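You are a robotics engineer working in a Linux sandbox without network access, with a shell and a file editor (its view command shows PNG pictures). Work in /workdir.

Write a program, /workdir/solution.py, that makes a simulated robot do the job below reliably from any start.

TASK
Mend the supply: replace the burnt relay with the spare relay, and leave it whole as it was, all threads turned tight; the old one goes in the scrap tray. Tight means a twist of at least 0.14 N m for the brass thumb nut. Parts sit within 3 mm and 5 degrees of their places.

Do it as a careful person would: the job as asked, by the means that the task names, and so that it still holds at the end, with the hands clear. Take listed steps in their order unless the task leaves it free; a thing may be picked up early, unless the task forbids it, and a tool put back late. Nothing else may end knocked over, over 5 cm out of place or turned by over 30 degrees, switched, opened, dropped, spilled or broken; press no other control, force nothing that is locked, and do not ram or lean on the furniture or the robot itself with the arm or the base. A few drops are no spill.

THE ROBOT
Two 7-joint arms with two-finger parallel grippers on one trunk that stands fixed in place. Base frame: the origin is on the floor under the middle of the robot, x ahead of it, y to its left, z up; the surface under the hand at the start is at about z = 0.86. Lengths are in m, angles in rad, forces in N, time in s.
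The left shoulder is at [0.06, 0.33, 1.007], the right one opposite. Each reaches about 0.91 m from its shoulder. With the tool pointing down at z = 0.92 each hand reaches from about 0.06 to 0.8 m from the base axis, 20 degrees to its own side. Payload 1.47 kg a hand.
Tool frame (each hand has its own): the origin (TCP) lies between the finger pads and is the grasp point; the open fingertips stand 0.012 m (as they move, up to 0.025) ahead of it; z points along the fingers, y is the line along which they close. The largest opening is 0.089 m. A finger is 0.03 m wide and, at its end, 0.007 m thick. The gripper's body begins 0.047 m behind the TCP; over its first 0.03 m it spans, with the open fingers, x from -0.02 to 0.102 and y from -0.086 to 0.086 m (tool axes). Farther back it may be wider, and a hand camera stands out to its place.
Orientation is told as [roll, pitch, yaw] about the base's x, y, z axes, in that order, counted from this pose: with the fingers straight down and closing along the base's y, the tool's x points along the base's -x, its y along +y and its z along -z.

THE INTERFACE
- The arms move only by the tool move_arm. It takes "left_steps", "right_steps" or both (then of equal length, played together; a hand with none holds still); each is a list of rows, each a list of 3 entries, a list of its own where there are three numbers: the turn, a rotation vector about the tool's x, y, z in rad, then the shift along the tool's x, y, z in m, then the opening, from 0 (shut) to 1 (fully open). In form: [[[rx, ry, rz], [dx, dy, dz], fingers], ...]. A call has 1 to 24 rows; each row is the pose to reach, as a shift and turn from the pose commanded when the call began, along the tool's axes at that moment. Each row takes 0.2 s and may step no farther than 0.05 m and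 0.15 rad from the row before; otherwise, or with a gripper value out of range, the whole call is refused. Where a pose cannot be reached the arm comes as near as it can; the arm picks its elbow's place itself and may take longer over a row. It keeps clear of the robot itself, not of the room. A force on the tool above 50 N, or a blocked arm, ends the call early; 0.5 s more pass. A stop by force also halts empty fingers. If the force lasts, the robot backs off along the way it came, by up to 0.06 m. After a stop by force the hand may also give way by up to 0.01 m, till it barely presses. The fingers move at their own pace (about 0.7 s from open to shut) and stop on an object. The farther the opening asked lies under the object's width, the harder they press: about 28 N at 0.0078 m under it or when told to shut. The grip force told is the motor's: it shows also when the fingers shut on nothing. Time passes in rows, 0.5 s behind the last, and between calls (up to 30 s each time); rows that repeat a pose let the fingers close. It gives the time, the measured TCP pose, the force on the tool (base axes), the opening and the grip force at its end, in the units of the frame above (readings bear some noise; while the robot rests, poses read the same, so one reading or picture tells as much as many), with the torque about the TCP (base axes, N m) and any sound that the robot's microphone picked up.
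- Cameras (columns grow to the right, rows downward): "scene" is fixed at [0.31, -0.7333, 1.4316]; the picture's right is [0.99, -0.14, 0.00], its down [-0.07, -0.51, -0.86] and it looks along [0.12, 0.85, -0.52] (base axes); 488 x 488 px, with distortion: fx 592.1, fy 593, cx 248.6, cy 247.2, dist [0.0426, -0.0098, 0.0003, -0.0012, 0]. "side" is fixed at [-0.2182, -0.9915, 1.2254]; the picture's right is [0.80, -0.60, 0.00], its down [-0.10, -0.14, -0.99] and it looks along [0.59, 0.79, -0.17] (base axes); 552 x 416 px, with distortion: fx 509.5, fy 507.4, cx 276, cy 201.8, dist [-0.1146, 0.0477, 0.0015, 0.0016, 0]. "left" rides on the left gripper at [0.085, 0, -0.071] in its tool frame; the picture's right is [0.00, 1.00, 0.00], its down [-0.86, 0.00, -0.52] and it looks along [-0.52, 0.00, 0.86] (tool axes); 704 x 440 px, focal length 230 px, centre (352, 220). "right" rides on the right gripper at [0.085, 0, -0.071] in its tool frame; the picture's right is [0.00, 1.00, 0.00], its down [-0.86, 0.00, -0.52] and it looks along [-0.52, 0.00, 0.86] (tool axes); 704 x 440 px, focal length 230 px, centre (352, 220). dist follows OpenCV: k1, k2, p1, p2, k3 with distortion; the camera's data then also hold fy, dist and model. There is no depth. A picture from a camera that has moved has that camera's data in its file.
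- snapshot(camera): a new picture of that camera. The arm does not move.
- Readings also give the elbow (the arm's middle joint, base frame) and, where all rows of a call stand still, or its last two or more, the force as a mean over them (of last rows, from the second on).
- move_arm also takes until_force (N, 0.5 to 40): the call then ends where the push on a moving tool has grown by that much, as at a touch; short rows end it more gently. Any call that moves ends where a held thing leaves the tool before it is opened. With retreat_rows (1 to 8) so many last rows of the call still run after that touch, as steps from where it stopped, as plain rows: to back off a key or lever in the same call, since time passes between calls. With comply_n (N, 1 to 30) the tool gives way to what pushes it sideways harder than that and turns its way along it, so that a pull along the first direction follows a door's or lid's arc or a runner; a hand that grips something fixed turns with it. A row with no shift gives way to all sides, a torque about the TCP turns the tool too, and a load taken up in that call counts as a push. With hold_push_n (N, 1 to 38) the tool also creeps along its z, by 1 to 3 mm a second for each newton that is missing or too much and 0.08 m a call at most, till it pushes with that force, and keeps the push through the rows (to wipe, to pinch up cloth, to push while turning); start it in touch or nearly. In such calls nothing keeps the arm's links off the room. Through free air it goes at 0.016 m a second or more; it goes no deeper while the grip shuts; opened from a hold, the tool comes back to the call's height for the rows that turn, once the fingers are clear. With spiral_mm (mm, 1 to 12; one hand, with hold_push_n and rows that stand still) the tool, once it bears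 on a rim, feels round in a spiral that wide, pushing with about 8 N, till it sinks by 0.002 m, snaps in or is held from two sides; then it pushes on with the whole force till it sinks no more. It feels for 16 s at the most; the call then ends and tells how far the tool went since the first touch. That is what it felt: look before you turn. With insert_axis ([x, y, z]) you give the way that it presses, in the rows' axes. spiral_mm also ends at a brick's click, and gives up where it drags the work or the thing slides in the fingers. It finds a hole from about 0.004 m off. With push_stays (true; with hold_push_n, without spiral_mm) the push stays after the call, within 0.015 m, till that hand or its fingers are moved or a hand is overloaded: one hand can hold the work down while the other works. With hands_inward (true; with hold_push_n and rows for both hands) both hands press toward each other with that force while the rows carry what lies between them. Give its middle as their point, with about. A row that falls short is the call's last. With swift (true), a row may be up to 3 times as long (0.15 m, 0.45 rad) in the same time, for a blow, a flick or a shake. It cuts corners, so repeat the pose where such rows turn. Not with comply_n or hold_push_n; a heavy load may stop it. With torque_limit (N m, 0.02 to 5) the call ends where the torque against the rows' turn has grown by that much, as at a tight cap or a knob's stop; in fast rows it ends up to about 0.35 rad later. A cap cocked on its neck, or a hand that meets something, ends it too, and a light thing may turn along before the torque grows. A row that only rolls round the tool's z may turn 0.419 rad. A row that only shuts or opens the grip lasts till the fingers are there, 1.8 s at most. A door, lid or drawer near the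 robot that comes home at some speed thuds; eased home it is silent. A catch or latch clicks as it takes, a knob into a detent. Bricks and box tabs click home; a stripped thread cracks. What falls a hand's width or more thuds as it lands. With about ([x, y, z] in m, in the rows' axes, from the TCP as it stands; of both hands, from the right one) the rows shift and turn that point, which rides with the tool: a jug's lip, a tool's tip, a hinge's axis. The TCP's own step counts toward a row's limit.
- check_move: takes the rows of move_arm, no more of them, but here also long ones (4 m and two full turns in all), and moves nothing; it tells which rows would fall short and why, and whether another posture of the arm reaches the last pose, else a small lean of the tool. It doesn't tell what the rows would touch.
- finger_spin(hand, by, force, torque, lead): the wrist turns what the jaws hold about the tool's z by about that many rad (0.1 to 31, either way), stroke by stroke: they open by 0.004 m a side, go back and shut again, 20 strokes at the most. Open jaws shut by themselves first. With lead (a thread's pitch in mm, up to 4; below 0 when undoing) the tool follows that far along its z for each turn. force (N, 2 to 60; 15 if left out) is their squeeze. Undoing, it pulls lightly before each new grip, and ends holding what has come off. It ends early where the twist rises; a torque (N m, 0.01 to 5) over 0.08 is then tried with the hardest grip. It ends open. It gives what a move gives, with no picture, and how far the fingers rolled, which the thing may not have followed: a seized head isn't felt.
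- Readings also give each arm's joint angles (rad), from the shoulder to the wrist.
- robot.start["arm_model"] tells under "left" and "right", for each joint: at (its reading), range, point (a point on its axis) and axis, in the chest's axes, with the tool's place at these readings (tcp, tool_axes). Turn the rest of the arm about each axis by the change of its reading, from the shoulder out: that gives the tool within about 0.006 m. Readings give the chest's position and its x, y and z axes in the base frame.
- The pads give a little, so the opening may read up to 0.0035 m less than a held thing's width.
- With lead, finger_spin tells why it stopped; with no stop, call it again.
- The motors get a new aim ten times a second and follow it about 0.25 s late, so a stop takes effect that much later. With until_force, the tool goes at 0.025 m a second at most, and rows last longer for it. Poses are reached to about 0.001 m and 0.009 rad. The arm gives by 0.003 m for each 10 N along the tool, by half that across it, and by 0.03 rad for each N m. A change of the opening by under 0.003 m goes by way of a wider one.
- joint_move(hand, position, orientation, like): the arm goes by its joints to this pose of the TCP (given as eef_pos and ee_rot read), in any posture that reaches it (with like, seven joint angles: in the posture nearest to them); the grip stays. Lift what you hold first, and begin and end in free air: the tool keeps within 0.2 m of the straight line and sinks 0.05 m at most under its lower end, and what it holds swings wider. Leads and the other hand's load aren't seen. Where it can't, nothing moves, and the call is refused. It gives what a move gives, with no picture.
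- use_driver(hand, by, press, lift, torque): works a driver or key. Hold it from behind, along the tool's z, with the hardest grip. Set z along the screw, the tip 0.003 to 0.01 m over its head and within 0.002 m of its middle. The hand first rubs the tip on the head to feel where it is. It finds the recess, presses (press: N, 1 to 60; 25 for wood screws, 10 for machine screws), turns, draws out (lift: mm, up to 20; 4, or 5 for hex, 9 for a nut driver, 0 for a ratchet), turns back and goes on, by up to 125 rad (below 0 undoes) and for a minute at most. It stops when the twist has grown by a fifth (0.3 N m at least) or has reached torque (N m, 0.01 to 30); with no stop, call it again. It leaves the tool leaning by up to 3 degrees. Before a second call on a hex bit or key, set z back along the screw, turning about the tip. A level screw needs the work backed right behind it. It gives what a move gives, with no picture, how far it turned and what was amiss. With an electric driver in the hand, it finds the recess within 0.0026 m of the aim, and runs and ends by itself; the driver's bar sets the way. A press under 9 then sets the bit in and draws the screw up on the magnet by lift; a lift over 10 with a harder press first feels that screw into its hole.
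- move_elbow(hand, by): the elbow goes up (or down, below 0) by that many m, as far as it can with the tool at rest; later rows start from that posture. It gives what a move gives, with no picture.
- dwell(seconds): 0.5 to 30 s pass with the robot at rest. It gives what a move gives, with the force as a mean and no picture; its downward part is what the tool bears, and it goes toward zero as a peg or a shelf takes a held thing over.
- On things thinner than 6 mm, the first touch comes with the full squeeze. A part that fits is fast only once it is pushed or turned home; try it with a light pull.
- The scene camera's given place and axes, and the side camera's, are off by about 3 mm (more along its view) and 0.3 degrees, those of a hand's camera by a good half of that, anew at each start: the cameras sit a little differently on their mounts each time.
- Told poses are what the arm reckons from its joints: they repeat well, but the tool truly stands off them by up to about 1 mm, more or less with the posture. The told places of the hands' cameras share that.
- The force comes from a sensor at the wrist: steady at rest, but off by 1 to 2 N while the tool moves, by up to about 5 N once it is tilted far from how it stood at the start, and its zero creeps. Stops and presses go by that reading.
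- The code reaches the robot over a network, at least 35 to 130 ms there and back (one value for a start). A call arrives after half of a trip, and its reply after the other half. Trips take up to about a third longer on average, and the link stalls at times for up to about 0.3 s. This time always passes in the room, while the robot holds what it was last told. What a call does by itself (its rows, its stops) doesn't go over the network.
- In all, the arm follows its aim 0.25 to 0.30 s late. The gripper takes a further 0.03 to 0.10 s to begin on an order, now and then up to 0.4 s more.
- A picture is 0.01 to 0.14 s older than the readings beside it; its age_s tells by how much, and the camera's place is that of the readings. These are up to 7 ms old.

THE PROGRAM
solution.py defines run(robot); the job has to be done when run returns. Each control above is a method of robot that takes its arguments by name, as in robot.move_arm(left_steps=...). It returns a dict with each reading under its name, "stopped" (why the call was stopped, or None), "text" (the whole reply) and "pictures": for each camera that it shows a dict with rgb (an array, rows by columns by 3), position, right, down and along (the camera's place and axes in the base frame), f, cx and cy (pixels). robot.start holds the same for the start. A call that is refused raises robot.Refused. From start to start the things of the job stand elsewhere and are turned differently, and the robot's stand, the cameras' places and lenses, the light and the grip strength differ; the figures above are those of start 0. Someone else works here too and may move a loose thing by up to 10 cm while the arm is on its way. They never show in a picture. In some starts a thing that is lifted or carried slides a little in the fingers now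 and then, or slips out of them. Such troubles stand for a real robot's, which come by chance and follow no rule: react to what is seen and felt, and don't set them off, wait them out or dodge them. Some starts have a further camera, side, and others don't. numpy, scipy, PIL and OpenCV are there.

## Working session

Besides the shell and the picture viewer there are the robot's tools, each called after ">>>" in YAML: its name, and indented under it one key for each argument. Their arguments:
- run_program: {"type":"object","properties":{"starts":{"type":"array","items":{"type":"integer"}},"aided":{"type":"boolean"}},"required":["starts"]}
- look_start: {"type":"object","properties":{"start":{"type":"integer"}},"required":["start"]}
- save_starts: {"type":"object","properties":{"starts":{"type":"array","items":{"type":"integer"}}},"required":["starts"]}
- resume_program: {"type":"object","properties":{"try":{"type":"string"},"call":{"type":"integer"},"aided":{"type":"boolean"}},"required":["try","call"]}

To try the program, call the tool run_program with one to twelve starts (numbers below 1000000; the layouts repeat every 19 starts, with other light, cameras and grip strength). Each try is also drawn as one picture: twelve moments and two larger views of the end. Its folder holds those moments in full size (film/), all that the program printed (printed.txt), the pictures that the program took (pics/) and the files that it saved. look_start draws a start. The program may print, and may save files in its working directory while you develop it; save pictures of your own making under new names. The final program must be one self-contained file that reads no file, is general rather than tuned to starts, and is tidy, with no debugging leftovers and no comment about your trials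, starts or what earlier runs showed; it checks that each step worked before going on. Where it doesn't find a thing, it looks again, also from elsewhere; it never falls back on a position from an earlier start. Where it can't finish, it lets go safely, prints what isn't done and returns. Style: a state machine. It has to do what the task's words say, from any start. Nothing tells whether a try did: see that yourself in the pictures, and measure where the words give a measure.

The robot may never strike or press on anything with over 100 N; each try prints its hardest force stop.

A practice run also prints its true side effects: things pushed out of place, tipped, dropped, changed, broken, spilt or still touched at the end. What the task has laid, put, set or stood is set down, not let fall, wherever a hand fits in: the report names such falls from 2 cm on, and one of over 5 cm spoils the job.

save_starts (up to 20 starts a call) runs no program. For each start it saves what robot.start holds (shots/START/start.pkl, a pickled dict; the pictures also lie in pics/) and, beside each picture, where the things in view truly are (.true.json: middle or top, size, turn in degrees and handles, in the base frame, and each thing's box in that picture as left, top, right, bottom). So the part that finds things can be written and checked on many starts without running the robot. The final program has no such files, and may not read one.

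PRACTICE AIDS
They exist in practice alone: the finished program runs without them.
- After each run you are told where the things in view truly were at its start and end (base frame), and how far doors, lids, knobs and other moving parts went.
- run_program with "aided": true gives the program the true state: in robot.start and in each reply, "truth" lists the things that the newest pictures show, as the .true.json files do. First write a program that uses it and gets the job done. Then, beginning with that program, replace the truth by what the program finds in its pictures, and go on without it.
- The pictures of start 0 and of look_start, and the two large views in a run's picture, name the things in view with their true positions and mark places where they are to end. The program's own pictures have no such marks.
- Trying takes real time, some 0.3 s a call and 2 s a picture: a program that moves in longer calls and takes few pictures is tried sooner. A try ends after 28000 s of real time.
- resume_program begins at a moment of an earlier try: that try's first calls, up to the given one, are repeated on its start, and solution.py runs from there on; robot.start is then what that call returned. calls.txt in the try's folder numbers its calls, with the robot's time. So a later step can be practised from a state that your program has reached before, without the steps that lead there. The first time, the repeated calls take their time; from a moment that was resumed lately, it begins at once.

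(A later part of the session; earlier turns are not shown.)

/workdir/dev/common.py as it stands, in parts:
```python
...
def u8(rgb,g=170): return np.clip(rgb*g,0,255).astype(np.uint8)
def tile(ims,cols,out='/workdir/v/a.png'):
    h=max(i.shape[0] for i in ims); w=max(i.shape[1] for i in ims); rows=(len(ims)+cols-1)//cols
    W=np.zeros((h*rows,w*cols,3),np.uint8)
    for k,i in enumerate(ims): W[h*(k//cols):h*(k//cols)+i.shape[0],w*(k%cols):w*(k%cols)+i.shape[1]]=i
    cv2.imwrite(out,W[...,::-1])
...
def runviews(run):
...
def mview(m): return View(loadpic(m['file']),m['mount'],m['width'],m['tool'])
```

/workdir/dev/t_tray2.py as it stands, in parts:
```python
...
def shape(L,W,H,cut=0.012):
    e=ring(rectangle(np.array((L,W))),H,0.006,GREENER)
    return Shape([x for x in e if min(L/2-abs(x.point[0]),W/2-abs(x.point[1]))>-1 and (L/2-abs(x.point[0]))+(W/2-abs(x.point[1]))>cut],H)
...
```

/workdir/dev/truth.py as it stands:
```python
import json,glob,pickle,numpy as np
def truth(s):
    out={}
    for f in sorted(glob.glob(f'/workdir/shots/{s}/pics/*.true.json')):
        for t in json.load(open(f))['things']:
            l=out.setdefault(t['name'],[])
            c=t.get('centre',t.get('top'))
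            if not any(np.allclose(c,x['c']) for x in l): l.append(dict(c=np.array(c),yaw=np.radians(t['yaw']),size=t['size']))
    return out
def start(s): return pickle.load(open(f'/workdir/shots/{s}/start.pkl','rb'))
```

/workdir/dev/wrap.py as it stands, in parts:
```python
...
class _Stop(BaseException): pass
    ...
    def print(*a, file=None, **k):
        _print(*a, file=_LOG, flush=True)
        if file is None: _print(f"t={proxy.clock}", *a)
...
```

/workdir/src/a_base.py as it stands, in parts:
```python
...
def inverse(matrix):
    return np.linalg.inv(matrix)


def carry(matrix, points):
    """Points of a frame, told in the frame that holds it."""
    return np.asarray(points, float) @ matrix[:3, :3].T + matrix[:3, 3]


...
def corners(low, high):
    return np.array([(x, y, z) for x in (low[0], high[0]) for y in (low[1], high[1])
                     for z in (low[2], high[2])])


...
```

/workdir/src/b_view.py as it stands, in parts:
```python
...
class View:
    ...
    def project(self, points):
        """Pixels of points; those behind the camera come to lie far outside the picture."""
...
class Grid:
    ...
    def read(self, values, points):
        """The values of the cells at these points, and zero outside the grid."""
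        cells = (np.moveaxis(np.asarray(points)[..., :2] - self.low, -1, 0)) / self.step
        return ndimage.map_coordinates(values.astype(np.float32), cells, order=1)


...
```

```bash
cd /workdir; cat src/g_bench.py
```

```text
# -------------------------------------------------------------- the workbench

ALL_ROUND = (-2.3, -0.8, 0.8, 2.3)      # the wrist's twists for looking from all sides


class Workbench:
    """What is where, and the looking and handling that all steps of the job share."""

    def __init__(self, robot):
        readings = dict(robot.start)
        self.arms = [Arm(robot, name, readings) for name in HANDS]
        self.active = self.arms[0]
        self.map = BenchMap()
        self.supply = None
        self.cover = Cover()
        self.nuts = [Nut(1), Nut(-1)]
        self.burnt = Relay("burnt relay", THE_BURNT, Status.FITTED)
        self.spare = Relay("spare relay", THE_SPARE, Status.LOOSE)
        self.tray = Part("scrap tray", THE_TRAY, open_box(TRAY, 0.005, TRAY_FLOOR), Status.LOOSE)
        self.parts = [self.cover, *self.nuts, self.burnt, self.spare, self.tray]
        self.cover_place = None         # kept free for the cover

    @property
    def closed(self):
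        return self.cover.status is Status.FITTED

    def place_supply(self, where):
        """Note where the supply stands, and with it all that is fitted to it."""
        if self.supply is not None and abs(wrap(yaw_of(where) - yaw_of(self.supply))) > math.pi / 2:
            where = where @ HALF_TURN
        self.supply = where
        for part in self.parts:
            if part.status is Status.FITTED:
                part.pose = self.seat_of(part)

    def seat_of(self, part):
        return levelled(self.supply @ part.seat, BENCH + part.seat[2, 3])

    def holder(self, part):
        return next((arm for arm in self.arms if arm.load is part), None)

    def others(self, part):
        """The other parts that lie about."""
        return [other for other in self.parts if other is not part
                and other.pose is not None and other.status not in (Status.HELD, Status.LOST)]

    def obstacles(self, part):
        """All else that stands about, each as a pose and its blocks."""
        things = [(other.pose, other.blocks) for other in self.others(part)]
        return things + [(levelled(self.supply, BENCH), CASE_BLOCKS)]

    # Choosing a hand.

    def engage(self, arm):
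        """Give the room over the bench to this arm, and make sure of its camera."""
        self.clear_for(arm)
        if arm.mount is None and self.supply is not None:
            self.calibrate(arm)
        return arm

    def clear_for(self, arm):
        for other in self.arms:
            if other is not arm:
                other.park()
        self.active = arm

    def nearest_arm(self, place):
        """The arm that best holds its hand over a point."""
        def shortfall(arm):
            tool = arm.with_twist((*place[:2], HOVER), 0.0)
            return min(arm.strain(tool), 50 + 100 * arm.stretch(tool)) + self.arms.index(arm)
        return min(self.arms, key=shortfall)

    def looking_arm(self, place):
        """The arm at work if it is laden or gets over a point, and else the one that does."""
        arm = self.active
        if arm.load or arm.strain(arm.with_twist((*place[:2], HOVER), 0.0)) < math.inf:
            return arm
        return self.nearest_arm(place)

    def calibrate(self, arm):
        shape, base = (COVER_SHAPE, self.cover.seat) if self.closed else (CASE_SHAPE, np.eye(4))
        views = self.looks_round(arm, self.supply[:2, 3], (1.05, 1.01) * 2)
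        for view in views:
            self.add_to_map(view)
        loose = [(part.pose, part.blocks) for part in self.others(None)
                 if part.status is Status.LOOSE]
        arm.mount = calibrate(shape, [view.among(loose) for view in views], self.supply @ base)
        if arm.mount is None:
            self.find_supply(views)
            raise Setback(f"the supply was not where the {arm.name} camera looked for it")

    # Looking.

    def scene(self):
        return View(self.arms[0].call("snapshot", camera="scene")["pictures"]["scene"])

    def looks_round(self, arm, place, heights, distance=0.0):
        """Pictures of a place from all sides, with the hand drawn back by a distance."""
        arm.set_fingers(0.035)
        views = []
        for twist, height in zip(sorted(ALL_ROUND, reverse=bool(arm.twist(arm.tool) > 0)), heights):
            post = arm.with_twist((*place[:2], height), twist) @ pose((distance, 0, 0))
            arm.travel(arm.within_reach(post))
            views.append(arm.look())
        return views

    def add_to_map(self, view):
        tray = self.tray.pose[1, 3] if self.tray.pose is not None else -1.0
        self.map.add(view, self.supply, max(tray + 0.06, self.supply[1, 3] + 0.14))

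    def lookouts(self, last):
        """Pictures from one place after another, beginning over the last known one."""
        posts = [(last[:2, 3], twist) for twist in (2.6, 1.3, 0, -1.3, -2.6) if last is not None]
        posts += [((0.50, y), twist) for y in (-0.3, -0.05, 0.2) for twist in (2.6, 0.5, -1.6)]
        for (x, y), twist in posts:
            place = (np.clip(x, 0.35, 0.66), np.clip(y, -0.5, 0.3))
            arm = self.looking_arm(place)
            self.clear_for(arm)
            arm.travel(arm.within_reach(arm.with_twist((*place, 1.1), twist)))
            yield arm.look()

    def search(self, name, kind, z, last, views):
        """Find a thing that stands upright in these pictures, or else in new ones."""
        views, more = list(views), self.lookouts(last)
        while True:
            places = kind.agreed(views[-5:], z)
            if places:
                return places[0] if last is None else min(places, key=lambda p: apart(p, last))
            views.append(next(more, None))
            if views[-1] is None:
                raise Setback(f"the {name} is nowhere to be seen")

    def find_supply(self, views):
        kind, z = (THE_COVER, BENCH + CASE[2]) if self.closed else (THE_CASE, BENCH)
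        self.place_supply(levelled(self.search("supply", kind, z, self.supply, views), BENCH))

    def find_standing(self, part, views):
        part.pose = self.search(part.name, part.kind, BENCH, part.pose, views)

    def locate(self, part):
        """Find a part wherever it has come to lie, in ever wider circles."""
        taken = [other.centre for other in self.others(part)
                 if other not in (self.tray, self.cover)]
        tried, views = list(taken), [self.scene()]
        for view in self.lookouts(part.pose):
            views.append(view)
            spots = part.finder.spots(views[-6:])
            for spot in sorted(spots, key=lambda point: math.dist(point, part.centre))[:3]:
                near = math.dist(spot[:2], part.centre[:2]) < 0.02 + 0.05 * len(views)
                borne = spot[2] < BENCH + 0.045 or gap_to(self.supply, CASE, spot) < part.size[0]
                if near and borne and all(math.dist(spot, other) > 0.015 for other in tried):
                    tried.append(spot)
                    where = self.examine(part, spot)
                    if where is not None and all(
                            math.dist(part.lying(where).centre, other) > 0.01 for other in taken):
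                        return where
        raise Setback(f"the {part.name} is nowhere to be seen")

    def examine(self, part, spot):
        """The pose of a part that lies about this point, any way up; None if it is not there."""
        arm = self.looking_arm(spot)
        with suppress(Setback):     # the part may hide what the camera is checked against
            self.engage(arm)
        views = [view.among(self.obstacles(part))
                 for view in self.looks_round(arm, spot, [HOVER + 0.02] * 4, 0.02)]
        fit = part.finder.lying_at(views, spot)
        if fit and part is self.cover:
            fit = by_slots(views, fit.pose)
        if fit is None:
            return None
        where = pins_down(views, fit.pose) if isinstance(part, Relay) else fit.pose
        return part.kind.shape.settled(where)

    def past_load(self, arm, view):
        """The picture without what the held part hides."""
        if not arm.load:
            return view
        low, high = block(arm.load.size + 0.004, z=-0.002)
        return view.without(carry(arm.held, corners(low, high)))

    def look_at_supply(self, arm):
        """Measure the supply's place from where the hand is, and return the picture."""
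        view = arm.look()
        kind, base = (THE_COVER, self.cover.seat) if self.closed else (THE_CASE, np.eye(4))
        fit = kind.near(self.past_load(arm, view), self.supply @ base, 0.014, 0.08, NEARLY_LEVEL)
        if not fit or fit.doubt > 0.0006:
            self.find_supply([self.scene(), view])
            raise Setback("the supply has moved")
        self.place_supply(fit.pose @ inverse(base))
        return view

    def look_at(self, part, arm):
        """Measure a part's place from where the hand is.  It is lost if it is not there."""
        if part.status is Status.FITTED:
            self.look_at_supply(arm)
            return
        view = self.past_load(arm, arm.look())
        fit = part.kind.near(view.among(self.obstacles(part)), part.pose, 0.015, 0.3)
        if fit:
            part.pose = fit.pose
        elif part is self.tray:
            self.find_standing(part, [self.scene(), view])
            raise Setback("the tray has moved")
        elif not part.just_found:
            part.status = Status.LOST
            raise Setback(f"the {part.name} is not where it was")

    def look_at_load(self, arm):
        """Measure how the held part sits in the fingers."""
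        fit = arm.load.kind.near(arm.look(), arm.held, 0.004, 0.0, ANY_WAY)
        if fit:
            arm.grasp = inverse(fit.pose) @ arm.tool

    # Planning.

    def clearance(self, part, tool, width):
        """How near the open hand comes to anything else; a gap under it counts sixfold."""
        points = carry(tool, hand_points(width + FINGER_ROOM))
        least = 6 * (points[:, 2].min() - BENCH)
        for where, blocks in self.obstacles(part):
            local = carry(inverse(where), points)[:, None]
            low, high = np.moveaxis(np.array(blocks), 1, 0)
            outside = np.maximum(low - local, local - high) * (1, 1, 6)
            gaps = np.linalg.norm(np.maximum(outside, 0), axis=2) + np.minimum(outside.max(2), 0)
            least = min(least, gaps.min())
        return least

    def awkwardness(self, part, arm, tool, grasp):
        """The cost of having the hand at this pose.  The camera is best on the robot's side."""
        cost = arm.strain(tool) + 0.3 * tool[0, 0] + 5 * tilt_of(tool)
        if cost < math.inf:
            gap = self.clearance(part, tool, part.width(grasp))
            cost += 400 * max(0.0, 0.012 - gap) + 5000 * max(0.0, 0.002 - gap)
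        return cost

    def onward(self, part, arm, grasp, goals):
        """The best of the goals for a part that is held so, and the cost of going there."""
        here = arm.twist(part.pose @ grasp if arm.load is not part else arm.tool)

        def cost(goal):
            tool = goal @ grasp
            if not (tilt_of(tool) < 0.6 if part is self.burnt else part.is_square(grasp)):
                return math.inf
            return arm.strain(tool) + 0.3 * tool[0, 0] + 0.15 * abs(arm.twist(tool) - here)
        best = min(goals, key=cost)
        return best, cost(best)

    def choose_grasp(self, part, goals):
        def cost(choice):
            arm, grasp = choice
            tool = part.pose @ grasp
            total = self.awkwardness(part, arm, tool, grasp)
            total += min(self.onward(part, arm, grasp, goals)[1], 5.0)
            total += 0.5 * (part.width(grasp) != part.width(DOWN)) + abs(grasp[2, 1])
            total += 3 * (part.quarters == 1 and grasp[2, 0] > 0.5)     # bad for turning it up
            total += 100 * abs((part.centre - tool[:3, 3]) @ tool[:3, 0])
            total += 20 * sum(np.allclose(tool, other, atol=0.1) for other in part.blocked)
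            total += 2 * (arm is not self.active) if part.just_found else self.arms.index(arm)
            return total
        best = min(((arm, grasp) for grasp in part.grasps() for arm in self.arms), key=cost)
        if cost(best) == math.inf:
            raise Setback(f"the {part.name} is out of reach")
        return best

    def can_turn(self, part, arm, where, margin=0.0):
        """Whether an arm can give a part that lies so a quarter turn toward upright."""
        trial = part.lying(where)
        grasp, turned = trial.tipping(arm.azimuth(pose(trial.centre)))
        start, end = where @ grasp, shifted(turned @ grasp, z=0.012)
        return (trial.bottom < BENCH + 0.002 and turned[2, 2] - where[2, 2] > 0.9
                and abs(arm.twist(start)) < 0.35 and arm.strain(start) < math.inf
                and arm.stretch(start) > LEAST_STRETCH + margin
                and arm.stretch(shifted(end, z=0.02)) < FULL_STRETCH - margin
                and all(self.clearance(part, tool, part.width(grasp)) > 0.004 + margin / 2
                        for tool in (start, end)))

    def leeway(self, part, place, room):
        """By how much a place is farther from all else than it should be."""
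        big = part is self.cover
        keep_off = [(other.pose, other.size, 0.045) for other in self.others(part)
                    if other.status is Status.LOOSE]
        keep_off.append((self.supply, (CASE[0], CASE[1] + 0.03), 0.02 if big else 0.045))
        if not big and self.closed and self.spare.status is not Status.FITTED:
            keep_off.append((self.cover_place, COVER, 0.05))
        points = carry(place, part.footprint)
        return min([self.map.grid.read(room, points).min() - (0.012 if big else 0.025)]
                   + [gap_to(where, size, points).min() - gap for where, size, gap in keep_off])

    def free_place(self, part, arm, grasp, next_arm):
        """The handiest bare place for a part that one arm holds so and that the next will take.

        A part that is tipped over is laid with its top toward an arm that can turn it up.
        """
        def remoteness(cell):
            return 4 * math.dist(cell, part.centre[:2]) + 20 * max(0.0, cell[0] - self.supply[0, 3])

        room, cells = self.map.room(), self.map.grid.points[::4, ::4].reshape(-1, 2)
        to_turn = part.quarters > 0 and part is not self.burnt
        spins = part.SIDES if part.quarters else 8
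        lies = [part.kind.shape.lie(part.quarters, 2 * math.pi * k / spins) for k in range(spins)]
        twist = arm.twist(part.pose @ grasp)
        best = (math.inf, None)
        for cell in sorted(cells[self.map.grid.read(room, cells) > 0.012], key=remoteness):
            if remoteness(cell) - 0.3 > best[0]:
                break
            for taker, lie in product(self.arms if to_turn else [next_arm], lies):
                place = level(*cell, BENCH, taker.azimuth(level(*cell, 0))) @ lie
                tool, leeway = place @ grasp, self.leeway(part, place, room)
                cost = (remoteness(cell) + 30 * max(0.0, 0.025 - leeway) + 1000 * max(0.0, -leeway)
                        + 0.15 * abs(arm.twist(tool) - twist) + (taker is not next_arm)
                        + taker.strain(taker.with_twist(tool[:3, 3], 0.0)))
                if leeway < -0.01 or cost - 0.3 > best[0]:
                    continue
                if to_turn and not self.can_turn(part, taker, place, 0.008):
                    cost += 100
                if cost - 0.3 < best[0]:
                    cost += self.awkwardness(part, arm, tool, grasp)
                    best = min(best, (cost, place), key=lambda entry: entry[0])
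        if best[1] is None:
            raise Setback(f"there is no free place for the {part.name}")
        return best[1]

    # Taking and putting.

    def descend(self, arm, target):
        """Come down onto a pose from above; false if something is in the way."""
        above = drawn_up(target, arm.tool[2, 3] - target[2, 3])
        if apart(arm.tool, above) > 0.004:
            arm.move(above)
        return arm.move(target, 0.005, until_force=6.0)["stopped"] is None

    def over_case(self, arm, tool):
        """Hover with the hand turned as it is at this pose, where the camera sees all the case."""
        arm.travel(arm.within_reach(level(*self.supply[:2, 3], HOVER + 0.025, yaw_of(tool)) @ DOWN))

    def grip(self, part, goals):
        """Take up a part with the hand that is best for going on to one of the goals."""
        arm, grasp = self.choose_grasp(part, goals)
        self.engage(arm).set_fingers(part.width(grasp) + FINGER_ROOM)
        if part is self.burnt and part.status is Status.FITTED:
            self.over_case(arm, part.pose @ grasp)
        else:
            arm.hover(part.pose @ grasp)
        self.look_at(part, arm)
        if part.status is Status.LOOSE and (part.pose @ grasp)[2, 3] < HOVER - 0.07:
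            self.approach(arm, part, grasp, 0.05)
            self.look_at(part, arm)
        if arm.strain(part.pose @ grasp) == math.inf:
            raise Setback(f"the {part.name} has moved out of this hand's reach")
        self.pick_up(arm, part, grasp)
        return arm

    def approach(self, arm, part, grasp, height):
        """Come down to this height over a grasp."""
        if not self.descend(arm, drawn_up(part.pose @ grasp, height)):
            part.blocked.append(part.pose @ grasp)
            self.give_up_grasp(arm, part)
            raise Setback(f"something bars the way to the {part.name}")

    def pick_up(self, arm, part, grasp):
        self.approach(arm, part, grasp, 0.005)
        arm.ease_to(part.pose @ grasp, 0.0007)
        arm.set_fingers(0.0)
        if not -0.004 < arm.width - part.width(grasp) < 0.002:
            arm.set_fingers(max(arm.width + 0.006, part.width(grasp) + FINGER_ROOM))
            self.give_up_grasp(arm, part)
            raise Setback(f"the fingers did not close on the {part.name}")
        pull = 20.0 if part is self.burnt and part.status is Status.FITTED else 9.0
        part.just_found, part.blocked = False, []
        arm.take(part, part.pose)
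        if not arm.draw_out(0.018, pull):
            self.let_go(arm, Status.LOST)
            raise Setback(f"the {part.name} holds fast")

    def give_up_grasp(self, arm, part):
        if part.status is Status.LOOSE:
            part.status = Status.LOST
        arm.withdraw()

    def fetch(self, part, goals):
        """Get a part into a hand, and return that with a goal that it reaches.

        If it reaches none, the part is put aside to be taken anew, and there is no hand.
        """
        arm = self.holder(part) or self.grip(part, goals)
        goal, cost = self.onward(part, arm, arm.grasp, goals)
        if cost < math.inf:
            return arm, goal
        self.put_aside(arm, self.nearest_arm(goals[0][:2, 3]))
        return None, None

    def put_aside(self, arm, next_arm):
        part = arm.load
        part.pose = arm.held
        self.set_down(arm, self.free_place(part, arm, arm.grasp, next_arm))
        if part.quarters:
            part.status = Status.LOST       # it may roll or topple
        else:
            self.look_at(part, arm)

    def offer(self, arm, seated):
        """Line up the held part just over its seat, and lower it until it touches."""
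        if not self.descend(arm, shifted(seated, z=0.021)):
            self.start_afresh(arm, f"the {arm.load.name} met something on its way down")
        arm.ease_to(shifted(seated, z=0.016))
        arm.feel_down(0.02)

    def start_afresh(self, arm, reason):
        """After a fit that failed, put the part aside to be examined and gripped anew."""
        part = arm.load
        self.put_aside(arm, arm)
        part.status = Status.LOST
        raise Setback(reason)

    def set_down(self, arm, place):
        """Lower the held part until it stands on something, and only then let go."""
        part = arm.load
        arm.hover(place @ arm.grasp)
        if part is self.cover:
            self.look_at_load(arm)
        self.land(arm, place)

    def land(self, arm, place):
        part, tool = arm.load, place @ arm.grasp
        ground = part.kind.shape.bottom(place)
        fingers = carry(tool, hand_points(arm.width))[:, 2].min()
        tool = shifted(tool, z=max(0.0, ground - fingers))
        if apart(arm.tool, tool) > 0.004:
            arm.move(at_height(tool, arm.tool[2, 3]))
        touched = arm.move(shifted(tool, z=0.008), 0.005, until_force=5.0)["stopped"]
        if not (touched or arm.feel_down(0.02)) or arm.tool[2, 3] - tool[2, 3] > 0.015:
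            self.map.strike(place)
            raise Setback(f"the {part.name} found no footing")
        self.let_go(arm, Status.LOOSE)
        part.pose = shifted(place, *(part.pose - place)[:2, 3])

    def let_go(self, arm, status):
        opening = arm.width + FINGER_ROOM
        arm.unload(status)
        arm.set_fingers(opening)
        arm.withdraw()
```

```bash
cd /workdir; cat src/h_job.py; cat dev/wrap.py
```

```text
# -------------------------------------------------------------------- the job

END_TWIST = 2.6             # of the wrist, at either end of a stroke at a nut
NUT_GAP = 0.034             # the opening with which the fingers pass round a nut
THREAD_START = 0.005        # how high a nut sits over its seat before its thread takes
TIGHT = 0.14                # N m


class State(Enum):
    SURVEY = auto()
    RECOVER = auto()
    UNDO_NUT = auto()
    PARK_NUT = auto()
    LIFT_COVER = auto()
    PARK_COVER = auto()
    FIND_SOCKET = auto()
    PULL_RELAY = auto()
    SCRAP_RELAY = auto()
    TURN_UP = auto()
    PLUG_SPARE = auto()
    FIT_COVER = auto()
    START_NUT = auto()
    TIGHTEN_NUT = auto()
    INSPECT = auto()
    DONE = auto()


class Job(Workbench):
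    """The state machine.  Each state is a method that works on one part.

    The next state follows from what is known of the parts, so that the job goes on
    from the right step when one of them has slipped or has been moved.
    """

    MOST_VISITS = 16        # to one state
    MOST_SETBACKS = {State.RECOVER: 2}      # in a row; 5 in the other states

    def __init__(self, robot):
        super().__init__(robot)
        self.first_views = [arm.view(robot.start["pictures"][arm.name]) for arm in self.arms]
        self.first_views.append(View(robot.start["pictures"]["scene"]))
        self.socket_found = self.inspected = False

    def run(self):
        visits, setbacks = Counter(), Counter()
        while True:
            state, part = self.next_state()
            visits[state] += 1
            if (state is State.DONE or visits[state] > self.MOST_VISITS
                    or setbacks[state] >= self.MOST_SETBACKS.get(state, 5)):
                break
            try:
                getattr(self, state.name.lower())(part)
                setbacks[state] = 0
            except Setback as setback:
                setbacks[state] += 1
                print(f"{state.name}: {setback}.")
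        self.finish()

    def next_state(self):
        """The state to enter, and the part that it works on."""
        if self.cover_place is None:
            return State.SURVEY, None
        for part in self.parts:
            if part.status is Status.LOST:
                return State.RECOVER, part
        nuts = sorted(self.nuts, key=lambda nut: (
            nut.status is not Status.HELD, self.arm_for(nut) is not self.active))
        if self.spare.status is not Status.FITTED:
            return self.opening_state(nuts)
        return self.closing_state(nuts)

    def opening_state(self, nuts):
        for nut in nuts:
            if self.in_the_way(nut):
                return State.PARK_NUT, nut
        for nut in nuts:
            if nut.status is Status.FITTED:
                return State.UNDO_NUT, nut
        if self.closed:
            return State.LIFT_COVER, self.cover
        if self.in_the_way(self.cover):
            return State.PARK_COVER, self.cover
        if not self.socket_found:
            return State.FIND_SOCKET, None
        if self.burnt.status is Status.FITTED:
            return State.PULL_RELAY, self.burnt
        if self.burnt.status is not Status.SCRAPPED:
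            return State.SCRAP_RELAY, self.burnt
        return (State.TURN_UP if self.turner(self.spare) else State.PLUG_SPARE), self.spare

    def closing_state(self, nuts):
        if not self.closed:
            return State.FIT_COVER, self.cover
        for nut in nuts:
            if nut.status is Status.FITTED and not nut.tight:
                return State.TIGHTEN_NUT, nut
        for nut in nuts:
            if nut.status is not Status.FITTED:
                return (State.TURN_UP if self.turner(nut) else State.START_NUT), nut
        if self.burnt.status is not Status.SCRAPPED:
            return State.SCRAP_RELAY, self.burnt
        return (State.DONE if self.inspected else State.INSPECT), None

    def in_the_way(self, part):
        """Whether a part that has been taken off is still to be put aside."""
        if part.status is not Status.LOOSE:
            return part.status is Status.HELD
        if self.closed and gap_to(self.cover_place, COVER, part.centre) < 0.045:
            return True
        points = carry(part.pose, part.kind.shape.corners)
        return part.bottom > BENCH + 0.012 or gap_to(self.supply, CASE, points).min() < 0.005

    def turner(self, part):
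        """The arm that can turn up a part from where it lies, if there is one."""
        if part.status is Status.LOOSE and part.quarters:
            return next((arm for arm in self.arms if self.can_turn(part, arm, part.pose)), None)
        return None

    # The states.

    def survey(self, _):
        views = self.first_views
        self.find_supply(views)
        for part in (self.tray, self.spare):
            self.find_standing(part, views)
        for view in views:
            self.add_to_map(view)
        arm, grasp = self.choose_grasp(self.cover, [self.cover.pose])
        self.look_at_supply(self.engage(arm))
        self.cover_place = self.free_place(self.cover, arm, grasp, arm)

    def recover(self, part):
        """Find a lost part, and see whether it has fallen onto its seat or into the tray."""
        part.pose, part.status, part.just_found = self.locate(part), Status.LOOSE, True
        if part is not self.cover and math.dist(part.pose[:3, 3], self.seat_of(part)[:3, 3]) < 0.03:
            with suppress(Setback):
                self.over_case(self.active, self.active.tool)
                self.look_at_supply(self.active)
        off = inverse(self.seat_of(part)) @ part.pose
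        square = part in self.nuts or abs(wrap(yaw_of(off), math.pi)) < 0.05
        if (square and off[2, 2] > 0.999 and math.hypot(*off[:2, 3]) < 0.003
                and -0.004 < off[2, 3] < part.SEAT_PLAY):
            part.pose, part.status = self.seat_of(part), Status.FITTED
            if part in self.nuts:
                part.rise, part.tight = np.clip(off[2, 3], 0.0, THREAD_START), False
        elif part is self.burnt and self.in_tray(part):
            part.status = Status.SCRAPPED

    def undo_nut(self, nut):
        arm = self.round_nut(nut)
        nut.tight = False
        for _ in range(16):
            self.stroke(arm, nut, -1, 0.0)
            if nut.rise > 0.9 * THREAD_START:
                arm.take(nut, levelled(arm.tool, nut.pose[2, 3] + THREAD_START))
                if arm.draw_out(0.015, 4.0):
                    return
                self.leave_on_stud(arm)
            self.wind_back(arm, -1)
        raise Setback("the nut does not come off")

    def park_nut(self, nut):
        arm = self.holder(nut) or self.grip(nut, [nut.pose])
        self.put_aside(arm, self.arm_for(nut))

    def lift_cover(self, cover):
        self.grip(cover, either_way(self.cover_place))

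    def park_cover(self, cover):
        arm = self.holder(cover) or self.grip(cover, either_way(self.cover_place))
        self.put_aside(arm, arm)

    def find_socket(self, _):
        """Turn the supply's frame so that x points to the green board, which has the socket."""
        arm = self.engage(self.nearest_arm(self.supply[:2, 3]))
        above = min(either_way(self.supply @ level(0, 0, 0.18, math.pi / 2) @ DOWN),
                    key=lambda tool: tool[0, 0] + 9 * (abs(arm.twist(tool)) > FULL_TWIST))
        arm.travel(arm.within_reach(above @ pose((-0.04, 0, 0))))
        view = self.look_at_supply(arm)
        board = Grid((0.012, -0.03), (0.07, 0.04), 0.003).points.reshape(-1, 2)
        green = []
        for side in (1, -1):
            pixels = view.project(carry(self.supply, raised(board * side, 0.007)))
            green.append(is_green(sample(view.rgb, pixels)).mean())
        if max(green) < 0.05 + 2 * min(green):
            raise Setback("the board with the socket is not to be seen")
        if green[1] > green[0]:
            self.supply = self.supply @ HALF_TURN
            self.nuts[0].seat, self.nuts[1].seat = self.nuts[1].seat, self.nuts[0].seat
        self.place_supply(self.supply)
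        self.socket_found = True

    def pull_relay(self, relay):
        self.grip(relay, self.places_in_tray(relay))

    def scrap_relay(self, relay):
        arm, place = self.fetch(relay, self.places_in_tray(relay))
        if arm:
            arm.hover(place @ arm.grasp)
            before = self.tray.pose
            self.look_at(self.tray, arm)
            self.land(arm, shifted(place, *(self.tray.pose - before)[:2, 3]))
            self.check_tray(arm)

    def turn_up(self, part):
        """Give a part that is tipped over a quarter turn toward standing upright."""
        arm = self.engage(self.turner(part))
        grasp, turned = part.tipping(arm.azimuth(pose(part.centre)))
        arm.set_fingers(part.width(grasp) + FINGER_ROOM)
        arm.hover(part.pose @ grasp)
        self.pick_up(arm, part, grasp)
        arm.rise(0.017)
        arm.move(shifted(turned @ arm.grasp, z=0.035))
        self.land(arm, turned)
        part.status = Status.LOST

    def plug_spare(self, spare):
        arm, goal = self.fetch(spare, either_way(self.seat_of(spare)))
        if not arm:
            return
        way_round = inverse(self.seat_of(spare)) @ goal
        self.over_case(arm, goal @ arm.grasp)
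        self.look_at_supply(arm)
        seated = self.seat_of(spare) @ way_round @ arm.grasp
        arm.move(at_height(seated, HOVER + 0.01))
        self.offer(arm, seated)
        home = arm.snap_in(24.0) or arm.feel_round(28.0, 4.0)
        if not home or arm.tool[2, 3] - seated[2, 3] > PINS:
            arm.rise(0.02, 0.002)
            self.start_afresh(arm, "the spare relay did not go into its socket")
        self.let_go(arm, Status.FITTED)
        self.over_case(arm, arm.tool)
        if self.height_over_seat(spare, self.look_at_supply(arm)) > 0.0025:
            spare.status = Status.LOST
            raise Setback("the spare relay is not seen to be home")

    def fit_cover(self, cover):
        arm, goal = self.fetch(cover, either_way(self.seat_of(cover)))
        if not arm:
            return
        way_round = inverse(self.seat_of(cover)) @ goal
        above = at_height(goal @ arm.grasp, HOVER + 0.035)
        beside = min((above @ pose((0, side * 0.17, 0)) for side in (-1, 1)),
                     key=lambda tool: tool[0, 3] + 9 * (abs(arm.twist(tool)) > FULL_TWIST))
        arm.travel(arm.within_reach(beside))
        self.look_at_supply(arm)
        arm.hover(self.seat_of(cover) @ way_round @ arm.grasp)
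        self.look_at_load(arm)
        seated = self.seat_of(cover) @ way_round @ arm.grasp
        self.offer(arm, seated)
        if arm.tool[2, 3] - seated[2, 3] > 0.007:
            arm.feel_round(5.0, 4.0)
        proud = arm.tool[2, 3] - seated[2, 3]
        if proud > 0.007:
            arm.rise(0.018, 0.003)
            self.start_afresh(arm, "the cover did not go over the studs")
        self.let_go(arm, Status.FITTED if proud < 0.002 else Status.LOST)
        if self.closed:
            self.look_at_supply(arm)

    def start_nut(self, nut):
        arm = self.arm_for(nut)
        over = self.over_stud(arm, nut)
        goals = [levelled(over, self.seat_of(nut)[2, 3]) @ level(0, 0, 0, turn)
                 for turn in np.arange(16) * math.pi / 8]
        arm, _ = self.fetch(nut, goals)
        if not arm:
            return
        arm.hover(self.over_stud(arm, nut))
        self.look_at_supply(arm)
        seated = level(*self.seat_of(nut)[:3, 3], yaw_of(arm.held)) @ arm.grasp
        self.offer(arm, seated)
        lengthways = self.supply[:3, 0]
        caught = arm.is_caught(lengthways) or arm.feel_round(4.0, 4.0) or arm.is_caught(lengthways)
        if not caught or abs(arm.tool[2, 3] - seated[2, 3] - THREAD_START) > 0.006:
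            arm.rise(0.018, 0.003)
            self.start_afresh(arm, "the nut did not go onto its stud")
        self.leave_on_stud(arm)
        nut.rise = THREAD_START
        self.stroke(arm, nut, 1, 0.0, hold_push_n=4.0)
        arm.set_fingers(NUT_GAP)

    def tighten_nut(self, nut):
        arm = self.round_nut(nut)
        stops = 0
        for _ in range(11):
            self.wind_back(arm, 1)
            stopped = self.stroke(arm, nut, 1, 2 * NUT_RADIUS - 0.0035, torque_limit=0.08)
            stops = stops + 1 if stopped else 0
            if stops == 2:
                break
        self.wind_back(arm, 0)
        arm.call("finger_spin", hand=arm.name, by=4.0, lead=1000 * PITCH, torque=0.24)
        borne = self.twist_borne(arm)
        arm.hover(self.over_stud(arm, nut))
        height = min(nut.rise, self.height_over_seat(nut, self.look_at_supply(arm)))
        if height > 0.0025 or borne < TIGHT + 0.01:
            nut.status = Status.LOST
            raise Setback(f"the nut bears {borne:.2f} N m, {1000 * height:.1f} mm over its seat")
        print(f"A nut is on its seat and bears a twist of {borne:.2f} N m.")
        nut.tight = True

    def inspect(self, _):
        """See that the burnt relay is still in the tray."""
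        arm = self.engage(self.looking_arm(self.tray.pose[:2, 3]))
        arm.hover(arm.with_twist(self.tray.pose[:3, 3], np.sign(arm.shoulder[1]) * END_TWIST))
        self.look_at(self.tray, arm)
        self.check_tray(arm)
        self.inspected = True

    def finish(self):
        """Put what is held aside or else back, take the hands away, and tell what is not done."""
        for arm in self.arms:
            with suppress(Setback):
                if arm.load:
                    self.put_aside(arm, arm)
        for arm in sorted(self.arms, key=lambda arm: arm is not self.active):
            with suppress(Setback):
                if arm.load:
                    arm.hover(arm.source)
                    self.land(arm, arm.source @ inverse(arm.grasp))
                arm.set_fingers(max(arm.opening, arm.width + 0.006))
                arm.park()
        steps = {"the burnt relay is not in the scrap tray": self.burnt.status is Status.SCRAPPED,
                 "the spare relay is not plugged in": self.spare.status is Status.FITTED,
                 "the cover is not on": self.closed,
                 "a thumb nut is not tight": all(nut.tight for nut in self.nuts)}
        undone = [words for words, done in steps.items() if not done]
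        print(f"Not done: {'; '.join(undone)}." if undone else "The supply is mended.")

    # What the states have in common.

    def arm_for(self, nut):
        """The arm that works at a nut's stud."""
        return self.nearest_arm(self.seat_of(nut)[:2, 3])

    def over_stud(self, arm, nut):
        """The hand's pose above a nut's seat, with the camera over the cover to see its slots."""
        seat = self.seat_of(nut)
        outward = seat[:2, 3] - self.supply[:2, 3]
        tool = level(*seat[:2, 3], HOVER, math.atan2(outward[1], outward[0])) @ DOWN
        return arm.with_twist(tool[:3, 3], np.clip(arm.twist(tool), -END_TWIST, END_TWIST))

    def round_nut(self, nut):
        """Bring the open fingers round a nut that is on its stud."""
        arm = self.engage(self.arm_for(nut))
        if arm.strain(self.over_stud(arm, nut)) == math.inf:
            raise Setback("a nut is out of reach")
        arm.set_fingers(NUT_GAP)
        arm.travel(self.over_stud(arm, nut))
        self.look_at_supply(arm)
        grip = nut.pose[2, 3] + nut.GRIP + np.clip(nut.rise, 0.0005, THREAD_START)
        target = at_height(self.over_stud(arm, nut), grip)
        if not self.descend(arm, shifted(target, z=0.005)):
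            raise Setback("something bars the way to the nut")
        arm.ease_to(target)
        return arm

    def leave_on_stud(self, arm):
        nut = arm.unload(Status.FITTED)
        nut.pose = self.seat_of(nut)

    def stroke(self, arm, nut, way, opening, **options):
        """Turn a nut as far as the wrist goes: clockwise if way is 1, back if it is -1."""
        arm.set_fingers(opening)
        if not max(opening + 0.001, 2 * NUT_RADIUS - 0.004) < arm.width < 2 * NUT_RADIUS + 0.002:
            arm.set_fingers(NUT_GAP)
            nut.status = Status.LOST
            raise Setback("the fingers did not close on the nut")
        before = arm.twist(arm.tool)
        angle = before + way * END_TWIST
        stopped = arm.roll(angle, PITCH * angle / (2 * math.pi), **options)["stopped"]
        nut.rise += PITCH * (arm.twist(arm.tool) - before) / (2 * math.pi)
        return stopped

    def wind_back(self, arm, way):
        arm.set_fingers(NUT_GAP)
        arm.roll(arm.twist(arm.tool) - way * END_TWIST)

    def twist_borne(self, arm):
        """Turn on a nut in small steps, and return the greatest twist that it stands against."""
        arm.rest()
        zero, borne = arm.twisting, 0.0
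        arm.set_fingers(0.0)
        for _ in range(12):
            arm.roll(0.04)
            borne = max(borne, arm.twisting - zero)
            if borne > TIGHT + 0.05:
                break
        arm.set_fingers(NUT_GAP)
        return borne

    def height_over_seat(self, part, view):
        fit = part.kind.near(view, part.pose, 0.0, 0.0, (0.0005, 0.0005, 0.01, 1e-6, 1e-6, 0.02))
        return fit.pose[2, 3] - part.pose[2, 3] if fit else math.inf

    def places_in_tray(self, part):
        lies = [part.kind.shape.lie(part.quarters, k * math.pi / 2) for k in range(4)]
        return [level(*self.tray.pose[:2, 3], BENCH + TRAY_FLOOR, k * math.pi / 4) @ lie
                for k in range(8) for lie in lies]

    def in_tray(self, part):
        inside = gap_to(self.tray.pose, np.subtract(TRAY, 0.02), part.centre) == 0
        return inside and part.bottom < BENCH + TRAY_FLOOR + 0.004

    def check_tray(self, arm):
        """See whether something lies in the tray; if not, the burnt relay is lost."""
        view = arm.look()
        floor = Grid((-0.045, -0.032), (0.046, 0.033), 0.002).points.reshape(-1, 2)
        pixels = view.project(carry(self.tray.pose, raised(floor, 0.02)))
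        filled = view.sees(pixels) & ~is_red(sample(view.rgb, pixels))
        self.burnt.status = Status.SCRAPPED if filled.sum() > 60 else Status.LOST
        if self.burnt.status is Status.LOST:
            raise Setback("the burnt relay is not in the tray")


def run(robot):
    Job(robot).run()


# ===== development wrapper (not part of the final program) =====
import sys as _sys, json as _json, traceback as _tb, time as _time, pickle as _pickle
_LOG = None
def _log(*a):
    print(*a, file=_LOG, flush=True)
def _sh(T): return f"[{T[0,3]:.4f} {T[1,3]:.4f} {T[2,3]:.4f} yaw {math.degrees(yaw_of(T)):.2f} tilt {math.degrees(tilt_of(T)):.2f}]"
class _Proxy:
    def __init__(s, robot):
        s.r = robot; s.start = robot.start; s.Refused = robot.Refused; s.truth = {}; s.n = 0; s.pics = 0; s.clock = 0; s.job = None; s.part = None; s.after = None
        s.note(robot.start)
    def note(s, r):
        seen = {}
        for t in r.get('truth') or []:
            seen.setdefault(t['name'], []).append(t)
        for name, ts in seen.items():
            if name in ('scrap', 'supply leaflet', 'black tool tray'): continue
            now = [(t['centre'], t['yaw'], t['tilt']) for t in ts]
            s.truth[name] = now
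    def __getattr__(s, name):
        f = getattr(s.r, name)
        def call(**k):
            try: r = f(**k)
            except s.Refused as e:
                _log('   REFUSED', name, e); raise
            s.n += 1; s.clock = r.get('clock', s.clock); s.note(r)
            h = k.get('hand') or ('left' if 'left_steps' in k or k.get('camera') == 'left' else 'right')
            opt = {a: b for a, b in k.items() if a not in ('left_steps', 'right_steps', 'hand', 'like', 'position', 'orientation')}
            if name == 'move_arm':
                last = k[h + '_steps'][-1]; opt['n'] = len(k[h + '_steps']); opt['rz'] = round(last[0][2], 3); opt['d'] = [round(1000 * x, 1) for x in last[1]]; opt['o'] = round(last[2] * 88.8, 1)
            if name == 'snapshot':
                s.pics += 1
                _log(f"  {s.n} t={s.clock} SNAP#{s.pics} {k['camera']} truth", {a[:11]: b for a, b in s.truth.items() if any(t['name'] == a for t in r.get('truth') or [])})
            elif name != 'dwell':
                _log(f"  {s.n} t={r['clock']} {name[:5]} {h[0]} {opt} p={r[h+'_eef_pos']} r={r[h+'_ee_rot']} F={r[h+'_ft_force']} M={r[h+'_moment']} w={r[h+'_gripper_width']} g={r[h+'_gripper_force']}" + (f" el={r['left_elbow'][1]}" if h == 'left' else ''))
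            for ln in ([] if name == 'snapshot' else r['text'].split('\n')):
                if ln.strip() and not any(ln.startswith(x) for x in ('clock', 'left_', 'right_', 'chest', 'head pan', 'left joints', 'right joints', 'stops so far')): _log('      >', ln[:260])
            if s.clock > 1900: _log('STOPPED BY DEV LIMIT'); raise _Stop
            return s.after(name, k, r) if s.after else r
        return call
def _trace(cls, name, fmt):
    f = getattr(cls, name)
    def g(*a, **k):
        r = f(*a, **k); _log('    ' + fmt(r, *a, **k)); return r
    setattr(cls, name, g)
_KN = {id(v): k for k, v in list(globals().items()) if isinstance(v, Kind)}
_run = run
_RESUME = None
class _Pk(_pickle.Pickler):
    def persistent_id(s, o):
        if isinstance(o, Kind): return 'g:' + _KN[id(o)]
        if isinstance(o, _Proxy): return 'robot'
        if isinstance(o, View): return 'none'
        if isinstance(o, type) and globals().get(o.__name__) is o and o.__module__ == Job.__module__: return 'g:' + o.__name__
        if isinstance(o, Status): return 's:' + o.name
def _load(blob, proxy):
    import io, base64, zlib
    class U(_pickle.Unpickler):
        def persistent_load(s, i): return proxy if i == 'robot' else None if i == 'none' else Status[i[2:]] if i[0] == 's' else globals()[i[2:]]
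    return U(io.BytesIO(zlib.decompress(base64.b64decode(blob)))).load()
def _dump(job, proxy):
    import io, base64, zlib
    f = io.BytesIO(); d = dict(job.__dict__)
    for a in job.arms:
        for k in ('pictures', 'arm_model', 'truth'): a.readings.pop(k, None)
    _Pk(f).dump((d, None, proxy.n, proxy.truth))
    open(f'state_{proxy.n}.txt', 'wb').write(base64.b64encode(zlib.compress(f.getvalue())))
class _Stop(BaseException): pass
_HOOKS = []
def run(robot):
    global _LOG, print
    _LOG = open('log.txt', 'w'); proxy = _Proxy(robot); meta = open('views.jsonl', 'w')
    _print = print
    def print(*a, file=None, **k):
        _print(*a, file=_LOG, flush=True)
        if file is None: _print(f"t={proxy.clock}", *a)
    _near = Kind.near; depth = [0]
    def near(self, view, where, *a, **k):
        fit = _near(self, view, where, *a, **k)
        if not depth[0]: _log('    near', _KN[id(self)], 'from', _sh(where), '->', f"{_sh(fit.pose)} s={fit.support:.2f} n={fit.seen:.0f} d={1000*fit.doubt:.2f}" if fit else 'NONE')
        return fit
    Kind.near = near
    _any = Kind.anywhere
    def anywhere(self, view, *a):
        depth[0] += 1
        try: return _any(self, view, *a)
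        finally: depth[0] -= 1
    Kind.anywhere = anywhere
    _look = Arm.look
    def look(self):
        v = _look(self)
        meta.write(_json.dumps(dict(pic=proxy.pics, call=proxy.n, hand=self.name, width=self.width, tool=self.tool.tolist(), mount=None if self.mount is None else self.mount.tolist(), load=self.load and self.load.name, grasp=None if self.grasp is None else self.grasp.tolist(), truth=proxy.truth, state=proxy.state, part=proxy.part and proxy.part.name, supply=None if proxy.job.supply is None else proxy.job.supply.tolist())) + '\n'); meta.flush()
        return v
    Arm.look = look
    _trace(Workbench, 'search', lambda r, s, name, *a, **k: f"search {name} -> {_sh(r)}")
    _trace(Workbench, 'locate', lambda r, s, part, *a, **k: f"locate {part.name} -> {_sh(r)} centre {np.round(carry(r, part.kind.shape.centre), 4)} axis {np.round(r[:3, 2], 2)}")
    _trace(Workbench, 'examine', lambda r, s, part, spot: f"examine {part.name} {np.round(spot, 3)} -> " + ('NONE' if r is None else _sh(r)))
    _trace(Kind, 'lying_at', lambda r, s, *a: 'lying_at ' + ('NONE' if r is None else f's={r.support:.2f} n={r.seen:.0f}'))
    _trace(Workbench, 'free_place', lambda r, s, part, *a: f"free_place {part.name} -> {_sh(r)}")
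    _trace(Workbench, 'choose_grasp', lambda r, s, part, *a: f"grasp {part.name} {r[0].name} {_sh(r[1])} clear {1000 * s.clearance(part, part.pose @ r[1], part.width(r[1])):.1f}")
    _trace(Workbench, 'look_at_load', lambda r, s, arm, *a: f"load in tool {_sh(inverse(arm.grasp))}")
    _trace(Workbench, 'calibrate', lambda r, s, arm: f"mount {arm.name} {np.round(arm.mount[:3,3]*1000,2)} {np.round(turn_of(arm.mount)*1000,1)}")
    for hook in _HOOKS: hook(proxy)
    for st in State:
        if hasattr(Job, st.name.lower()):
            def mk(f, st):
                def g(self, part):
                    proxy.state = st.name; proxy.job = self; proxy.part = part; _log(f"=== {st.name} {part and part.name} t={proxy.clock} call {proxy.n}"); _dump(self, proxy); return f(self, part)
                return g
            setattr(Job, st.name.lower(), mk(getattr(Job, st.name.lower()), st))
    if hasattr(Job, 'height_over_seat'): _trace(Job, 'height_over_seat', lambda r, s, part, *a: f"height {part.name} {1000 * r:.2f}")
    try:
        if _RESUME:
            d, name, proxy.n, proxy.truth = _load(_RESUME, proxy); job = Job.__new__(Job); job.__dict__.update(d); proxy.clock = robot.start.get('clock', 0)
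            job.run()
        else: _run(proxy)
    except _Stop: pass
    except Exception:
        _log(_tb.format_exc()); _print(_tb.format_exc()[-150:])
    _log('END', proxy.clock, proxy.truth)
    if proxy.job is not None: cv2.imwrite('map.png', (np.clip(proxy.job.map.votes, 0, 5) * 50).astype(np.uint8)[::-1, ::-1])
```

```bash
cd /workdir; ls runs | tail -14; grep -n "===" runs/040_start89/log.txt | tail -22; grep -n "grasp spare" runs/040_start89/log.txt; ls runs/040_start89/pics | tail -50; cat /tmp/p.py; cat dev/common.py
```

```text
038_start73
039_start73
040_start67
040_start73
040_start79
040_start81
040_start82
040_start83
040_start84
040_start85
040_start86
040_start87
040_start88
040_start89
1:=== SURVEY None t=0 call 0
23:=== UNDO_NUT nut t=33.9 call 19
68:=== PARK_NUT nut t=110.5 call 62
82:=== UNDO_NUT nut t=127.6 call 73
124:=== PARK_NUT nut t=201.5 call 114
138:=== LIFT_COVER cover t=217.9 call 125
151:=== PARK_COVER cover t=234.6 call 136
168:=== FIND_SOCKET None t=254.0 call 149
173:=== PULL_RELAY burnt relay t=262.7 call 153
187:=== SCRAP_RELAY burnt relay t=282.2 call 164
204:=== PLUG_SPARE spare relay t=305.1 call 180
231:=== RECOVER spare relay t=335.9 call 205
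247:=== PLUG_SPARE spare relay t=356.9 call 222
260:=== RECOVER spare relay t=395.4 call 231
276:=== PLUG_SPARE spare relay t=416.9 call 248
289:=== RECOVER spare relay t=458.7 call 257
305:=== PLUG_SPARE spare relay t=476.8 call 274
318:=== RECOVER spare relay t=515.4 call 283
334:=== PLUG_SPARE spare relay t=536.7 call 300
347:=== RECOVER spare relay t=578.6 call 309
205:    grasp spare relay right [0.0000 0.0000 0.0470 yaw -0.00 tilt 0.00] clear 57.6
248:    grasp spare relay right [-0.0000 0.0132 0.0240 yaw 90.00 tilt 90.00] clear -1.4
277:    grasp spare relay right [0.0000 -0.0132 0.0240 yaw 90.00 tilt 90.00] clear -1.5
306:    grasp spare relay right [-0.0013 -0.0156 0.0240 yaw -90.00 tilt 90.00] clear -1.4
335:    grasp spare relay right [-0.0013 -0.0156 0.0240 yaw -90.00 tilt 90.00] clear -1.4
288_right.json
288_right.png
293_right.json
293_right.png
296_right.json
296_right.png
299_scene.json
299_scene.png
302_right.json
302_right.png
306_right.json
306_right.png
309_right.json
309_right.png
312_right.json
312_right.png
315_right.json
315_right.png
320_right.json
320_right.png
323_right.json
323_right.png
326_scene.json
326_scene.png
329_right.json
329_right.png
333_right.json
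333_right.png
336_right.json
336_right.png
339_right.json
339_right.png
342_right.json
342_right.png
347_right.json
347_right.png
350_right.json
350_right.png
353_scene.json
353_scene.png
356_right.json
356_right.png
360_right.json
360_right.png
363_right.json
363_right.png
366_right.json
366_right.png
369_right.json
369_right.png
exec(open('/workdir/dev/common.py').read())
ms=[m for m in runviews(sys.argv[1]) if m['state']=='RECOVER' and m['part']==sys.argv[2]][:6]
ims=[]
for m in ms:
    v=mview(m); c=v.project(np.array([m['truth'][sys.argv[2]][0][0]]))[0].astype(int)
    im=u8(np.maximum(v.rgb,0)**0.7); im=np.pad(im,((100,100),(100,100),(0,0)))[c[1]+100-70:c[1]+170,c[0]+100-70:c[0]+170]
    ims.append(cv2.resize(im,None,fx=2.5,fy=2.5,interpolation=cv2.INTER_CUBIC))
tile(ims,3)
import glob,json,pickle,sys,os,time
for _f in sorted(glob.glob('/workdir/src/[a-d]_*.py')): exec(compile(open(_f).read(),_f,'exec'))
sys.path.insert(0,'/workdir/dev')
from truth import truth,start
CAM=np.eye(4); CAM[:3,:3]=np.array([[0,1,0],[-0.8561,0,-0.5168],[-0.5168,0,0.8561]]).T; CAM[:3,3]=(0.0851,0,-0.071)
def loadpic(f):
    d=json.load(open(f.replace('.png','.json')))
    p={k:(np.array(v) if isinstance(v,list) else v) for k,v in d.items()}
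    p['rgb']=cv2.imread(f)[...,::-1].copy(); return p
def mkview(p,opening=None,mount=None):
    if opening is None: return View(p)
    v=View(p); return View(p,mount,opening,v.camera@inverse(CAM))
def fview(f,opening=0.0888,mount=None):
    if not f.startswith('/'): f='/workdir/runs/'+f
    return mkview(loadpic(f),opening if ('left' in f or 'right' in f) else None,mount)
def sviews(s):
    st=start(s); return {k:mkview(p,0.0888 if k in HANDS else None) for k,p in st['pictures'].items()}
def u8(rgb,g=170): return np.clip(rgb*g,0,255).astype(np.uint8)
def tile(ims,cols,out='/workdir/v/a.png'):
    h=max(i.shape[0] for i in ims); w=max(i.shape[1] for i in ims); rows=(len(ims)+cols-1)//cols
    W=np.zeros((h*rows,w*cols,3),np.uint8)
    for k,i in enumerate(ims): W[h*(k//cols):h*(k//cols)+i.shape[0],w*(k%cols):w*(k%cols)+i.shape[1]]=i
    cv2.imwrite(out,W[...,::-1])
def draw(v,shape,where,scale=3,margin=25,g=0.7):
    pts,pix,nor,ton,w=shape.outline(v,where)
    allp=v.project(carry(where,shape.edges.point)); H,W=v.clear.shape
    l,t=np.clip(allp.min(0)-margin,0,[W-10,H-10]).astype(int); r,b=np.clip(allp.max(0)+margin,[l+10,t+10],[W,H]).astype(int)
    im=cv2.resize(u8(np.maximum(v.rgb[t:b,l:r],0)**g),None,fx=scale,fy=scale,interpolation=cv2.INTER_CUBIC)
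    _,found,_,_,trust,off=shape.match(v,where,2.5)
    for p,f,tr,o in zip(pix,found,trust,off):
        q=((p-(l,t)+0.5)*scale-0.5); cv2.circle(im,tuple(np.round(q*8).astype(int)),9,(0,255,0) if tr>0.5 and abs(o)<1 else (255,0,0),-1,cv2.LINE_AA,3)
    return im
def show(T): return f"{T[0,3]:.4f} {T[1,3]:.4f} {T[2,3]:.4f} yaw {np.degrees(yaw_of(T)):.2f} tilt {np.degrees(tilt_of(T)):.2f}"
def runviews(run):
    out=[]; d='/workdir/runs/'+run
    fs=sorted([f for f in glob.glob(d+'/pics/*.png') if '/000_' not in f],key=lambda f:int(os.path.basename(f).split('_')[0]))
    for ln in open(d+'/views.jsonl'):
        m=json.loads(ln)
        if m['pic']>len(fs): break
        f=fs[m['pic']-1]
        m['file']=f
        for k in ('tool','mount','grasp','supply'): m[k]=None if m.get(k) is None else np.array(m[k])
        out.append(m)
    return out
def mview(m): return View(loadpic(m['file']),m['mount'],m['width'],m['tool'])
```

```bash
cd /workdir; cat > /tmp/q.py <<'E'
exec(open('/workdir/dev/common.py').read())
ms=[m for m in runviews('040_start89') if m['state'] in('RECOVER','FIND_SOCKET')][:6]
ims=[]
for m in ms:
    v=mview(m); S=m['supply']
    pts=v.project(carry(S,corners((-0.1,-0.06,0),(0.1,0.06,0.064))))
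    H,W=v.clear.shape
    l,t=np.clip(pts.min(0)-5,0,[W-10,H-10]).astype(int); r,b=np.clip(pts.max(0)+5,[l+10,t+10],[W,H]).astype(int)
    im=u8(np.maximum(v.rgb,0)**0.6)[t:b,l:r]
    s=min(700/im.shape[1],520/im.shape[0])
    ims.append(cv2.resize(im,None,fx=s,fy=s,interpolation=cv2.INTER_CUBIC))
    print(m['state'],m['call'],np.round(carry(inverse(S),v.camera[:3,3]),3))
tile(ims,2)
E
python3 /tmp/q.py
```

```text
FIND_SOCKET 153 [0.    0.048 0.255]
RECOVER 209 [ 0.044 -0.087  0.316]
RECOVER 213 [-0.008 -0.133  0.22 ]
RECOVER 216 [-0.101 -0.019  0.219]
RECOVER 219 [0.017 0.081 0.22 ]
RECOVER 222 [ 0.115 -0.03   0.22 ]
```

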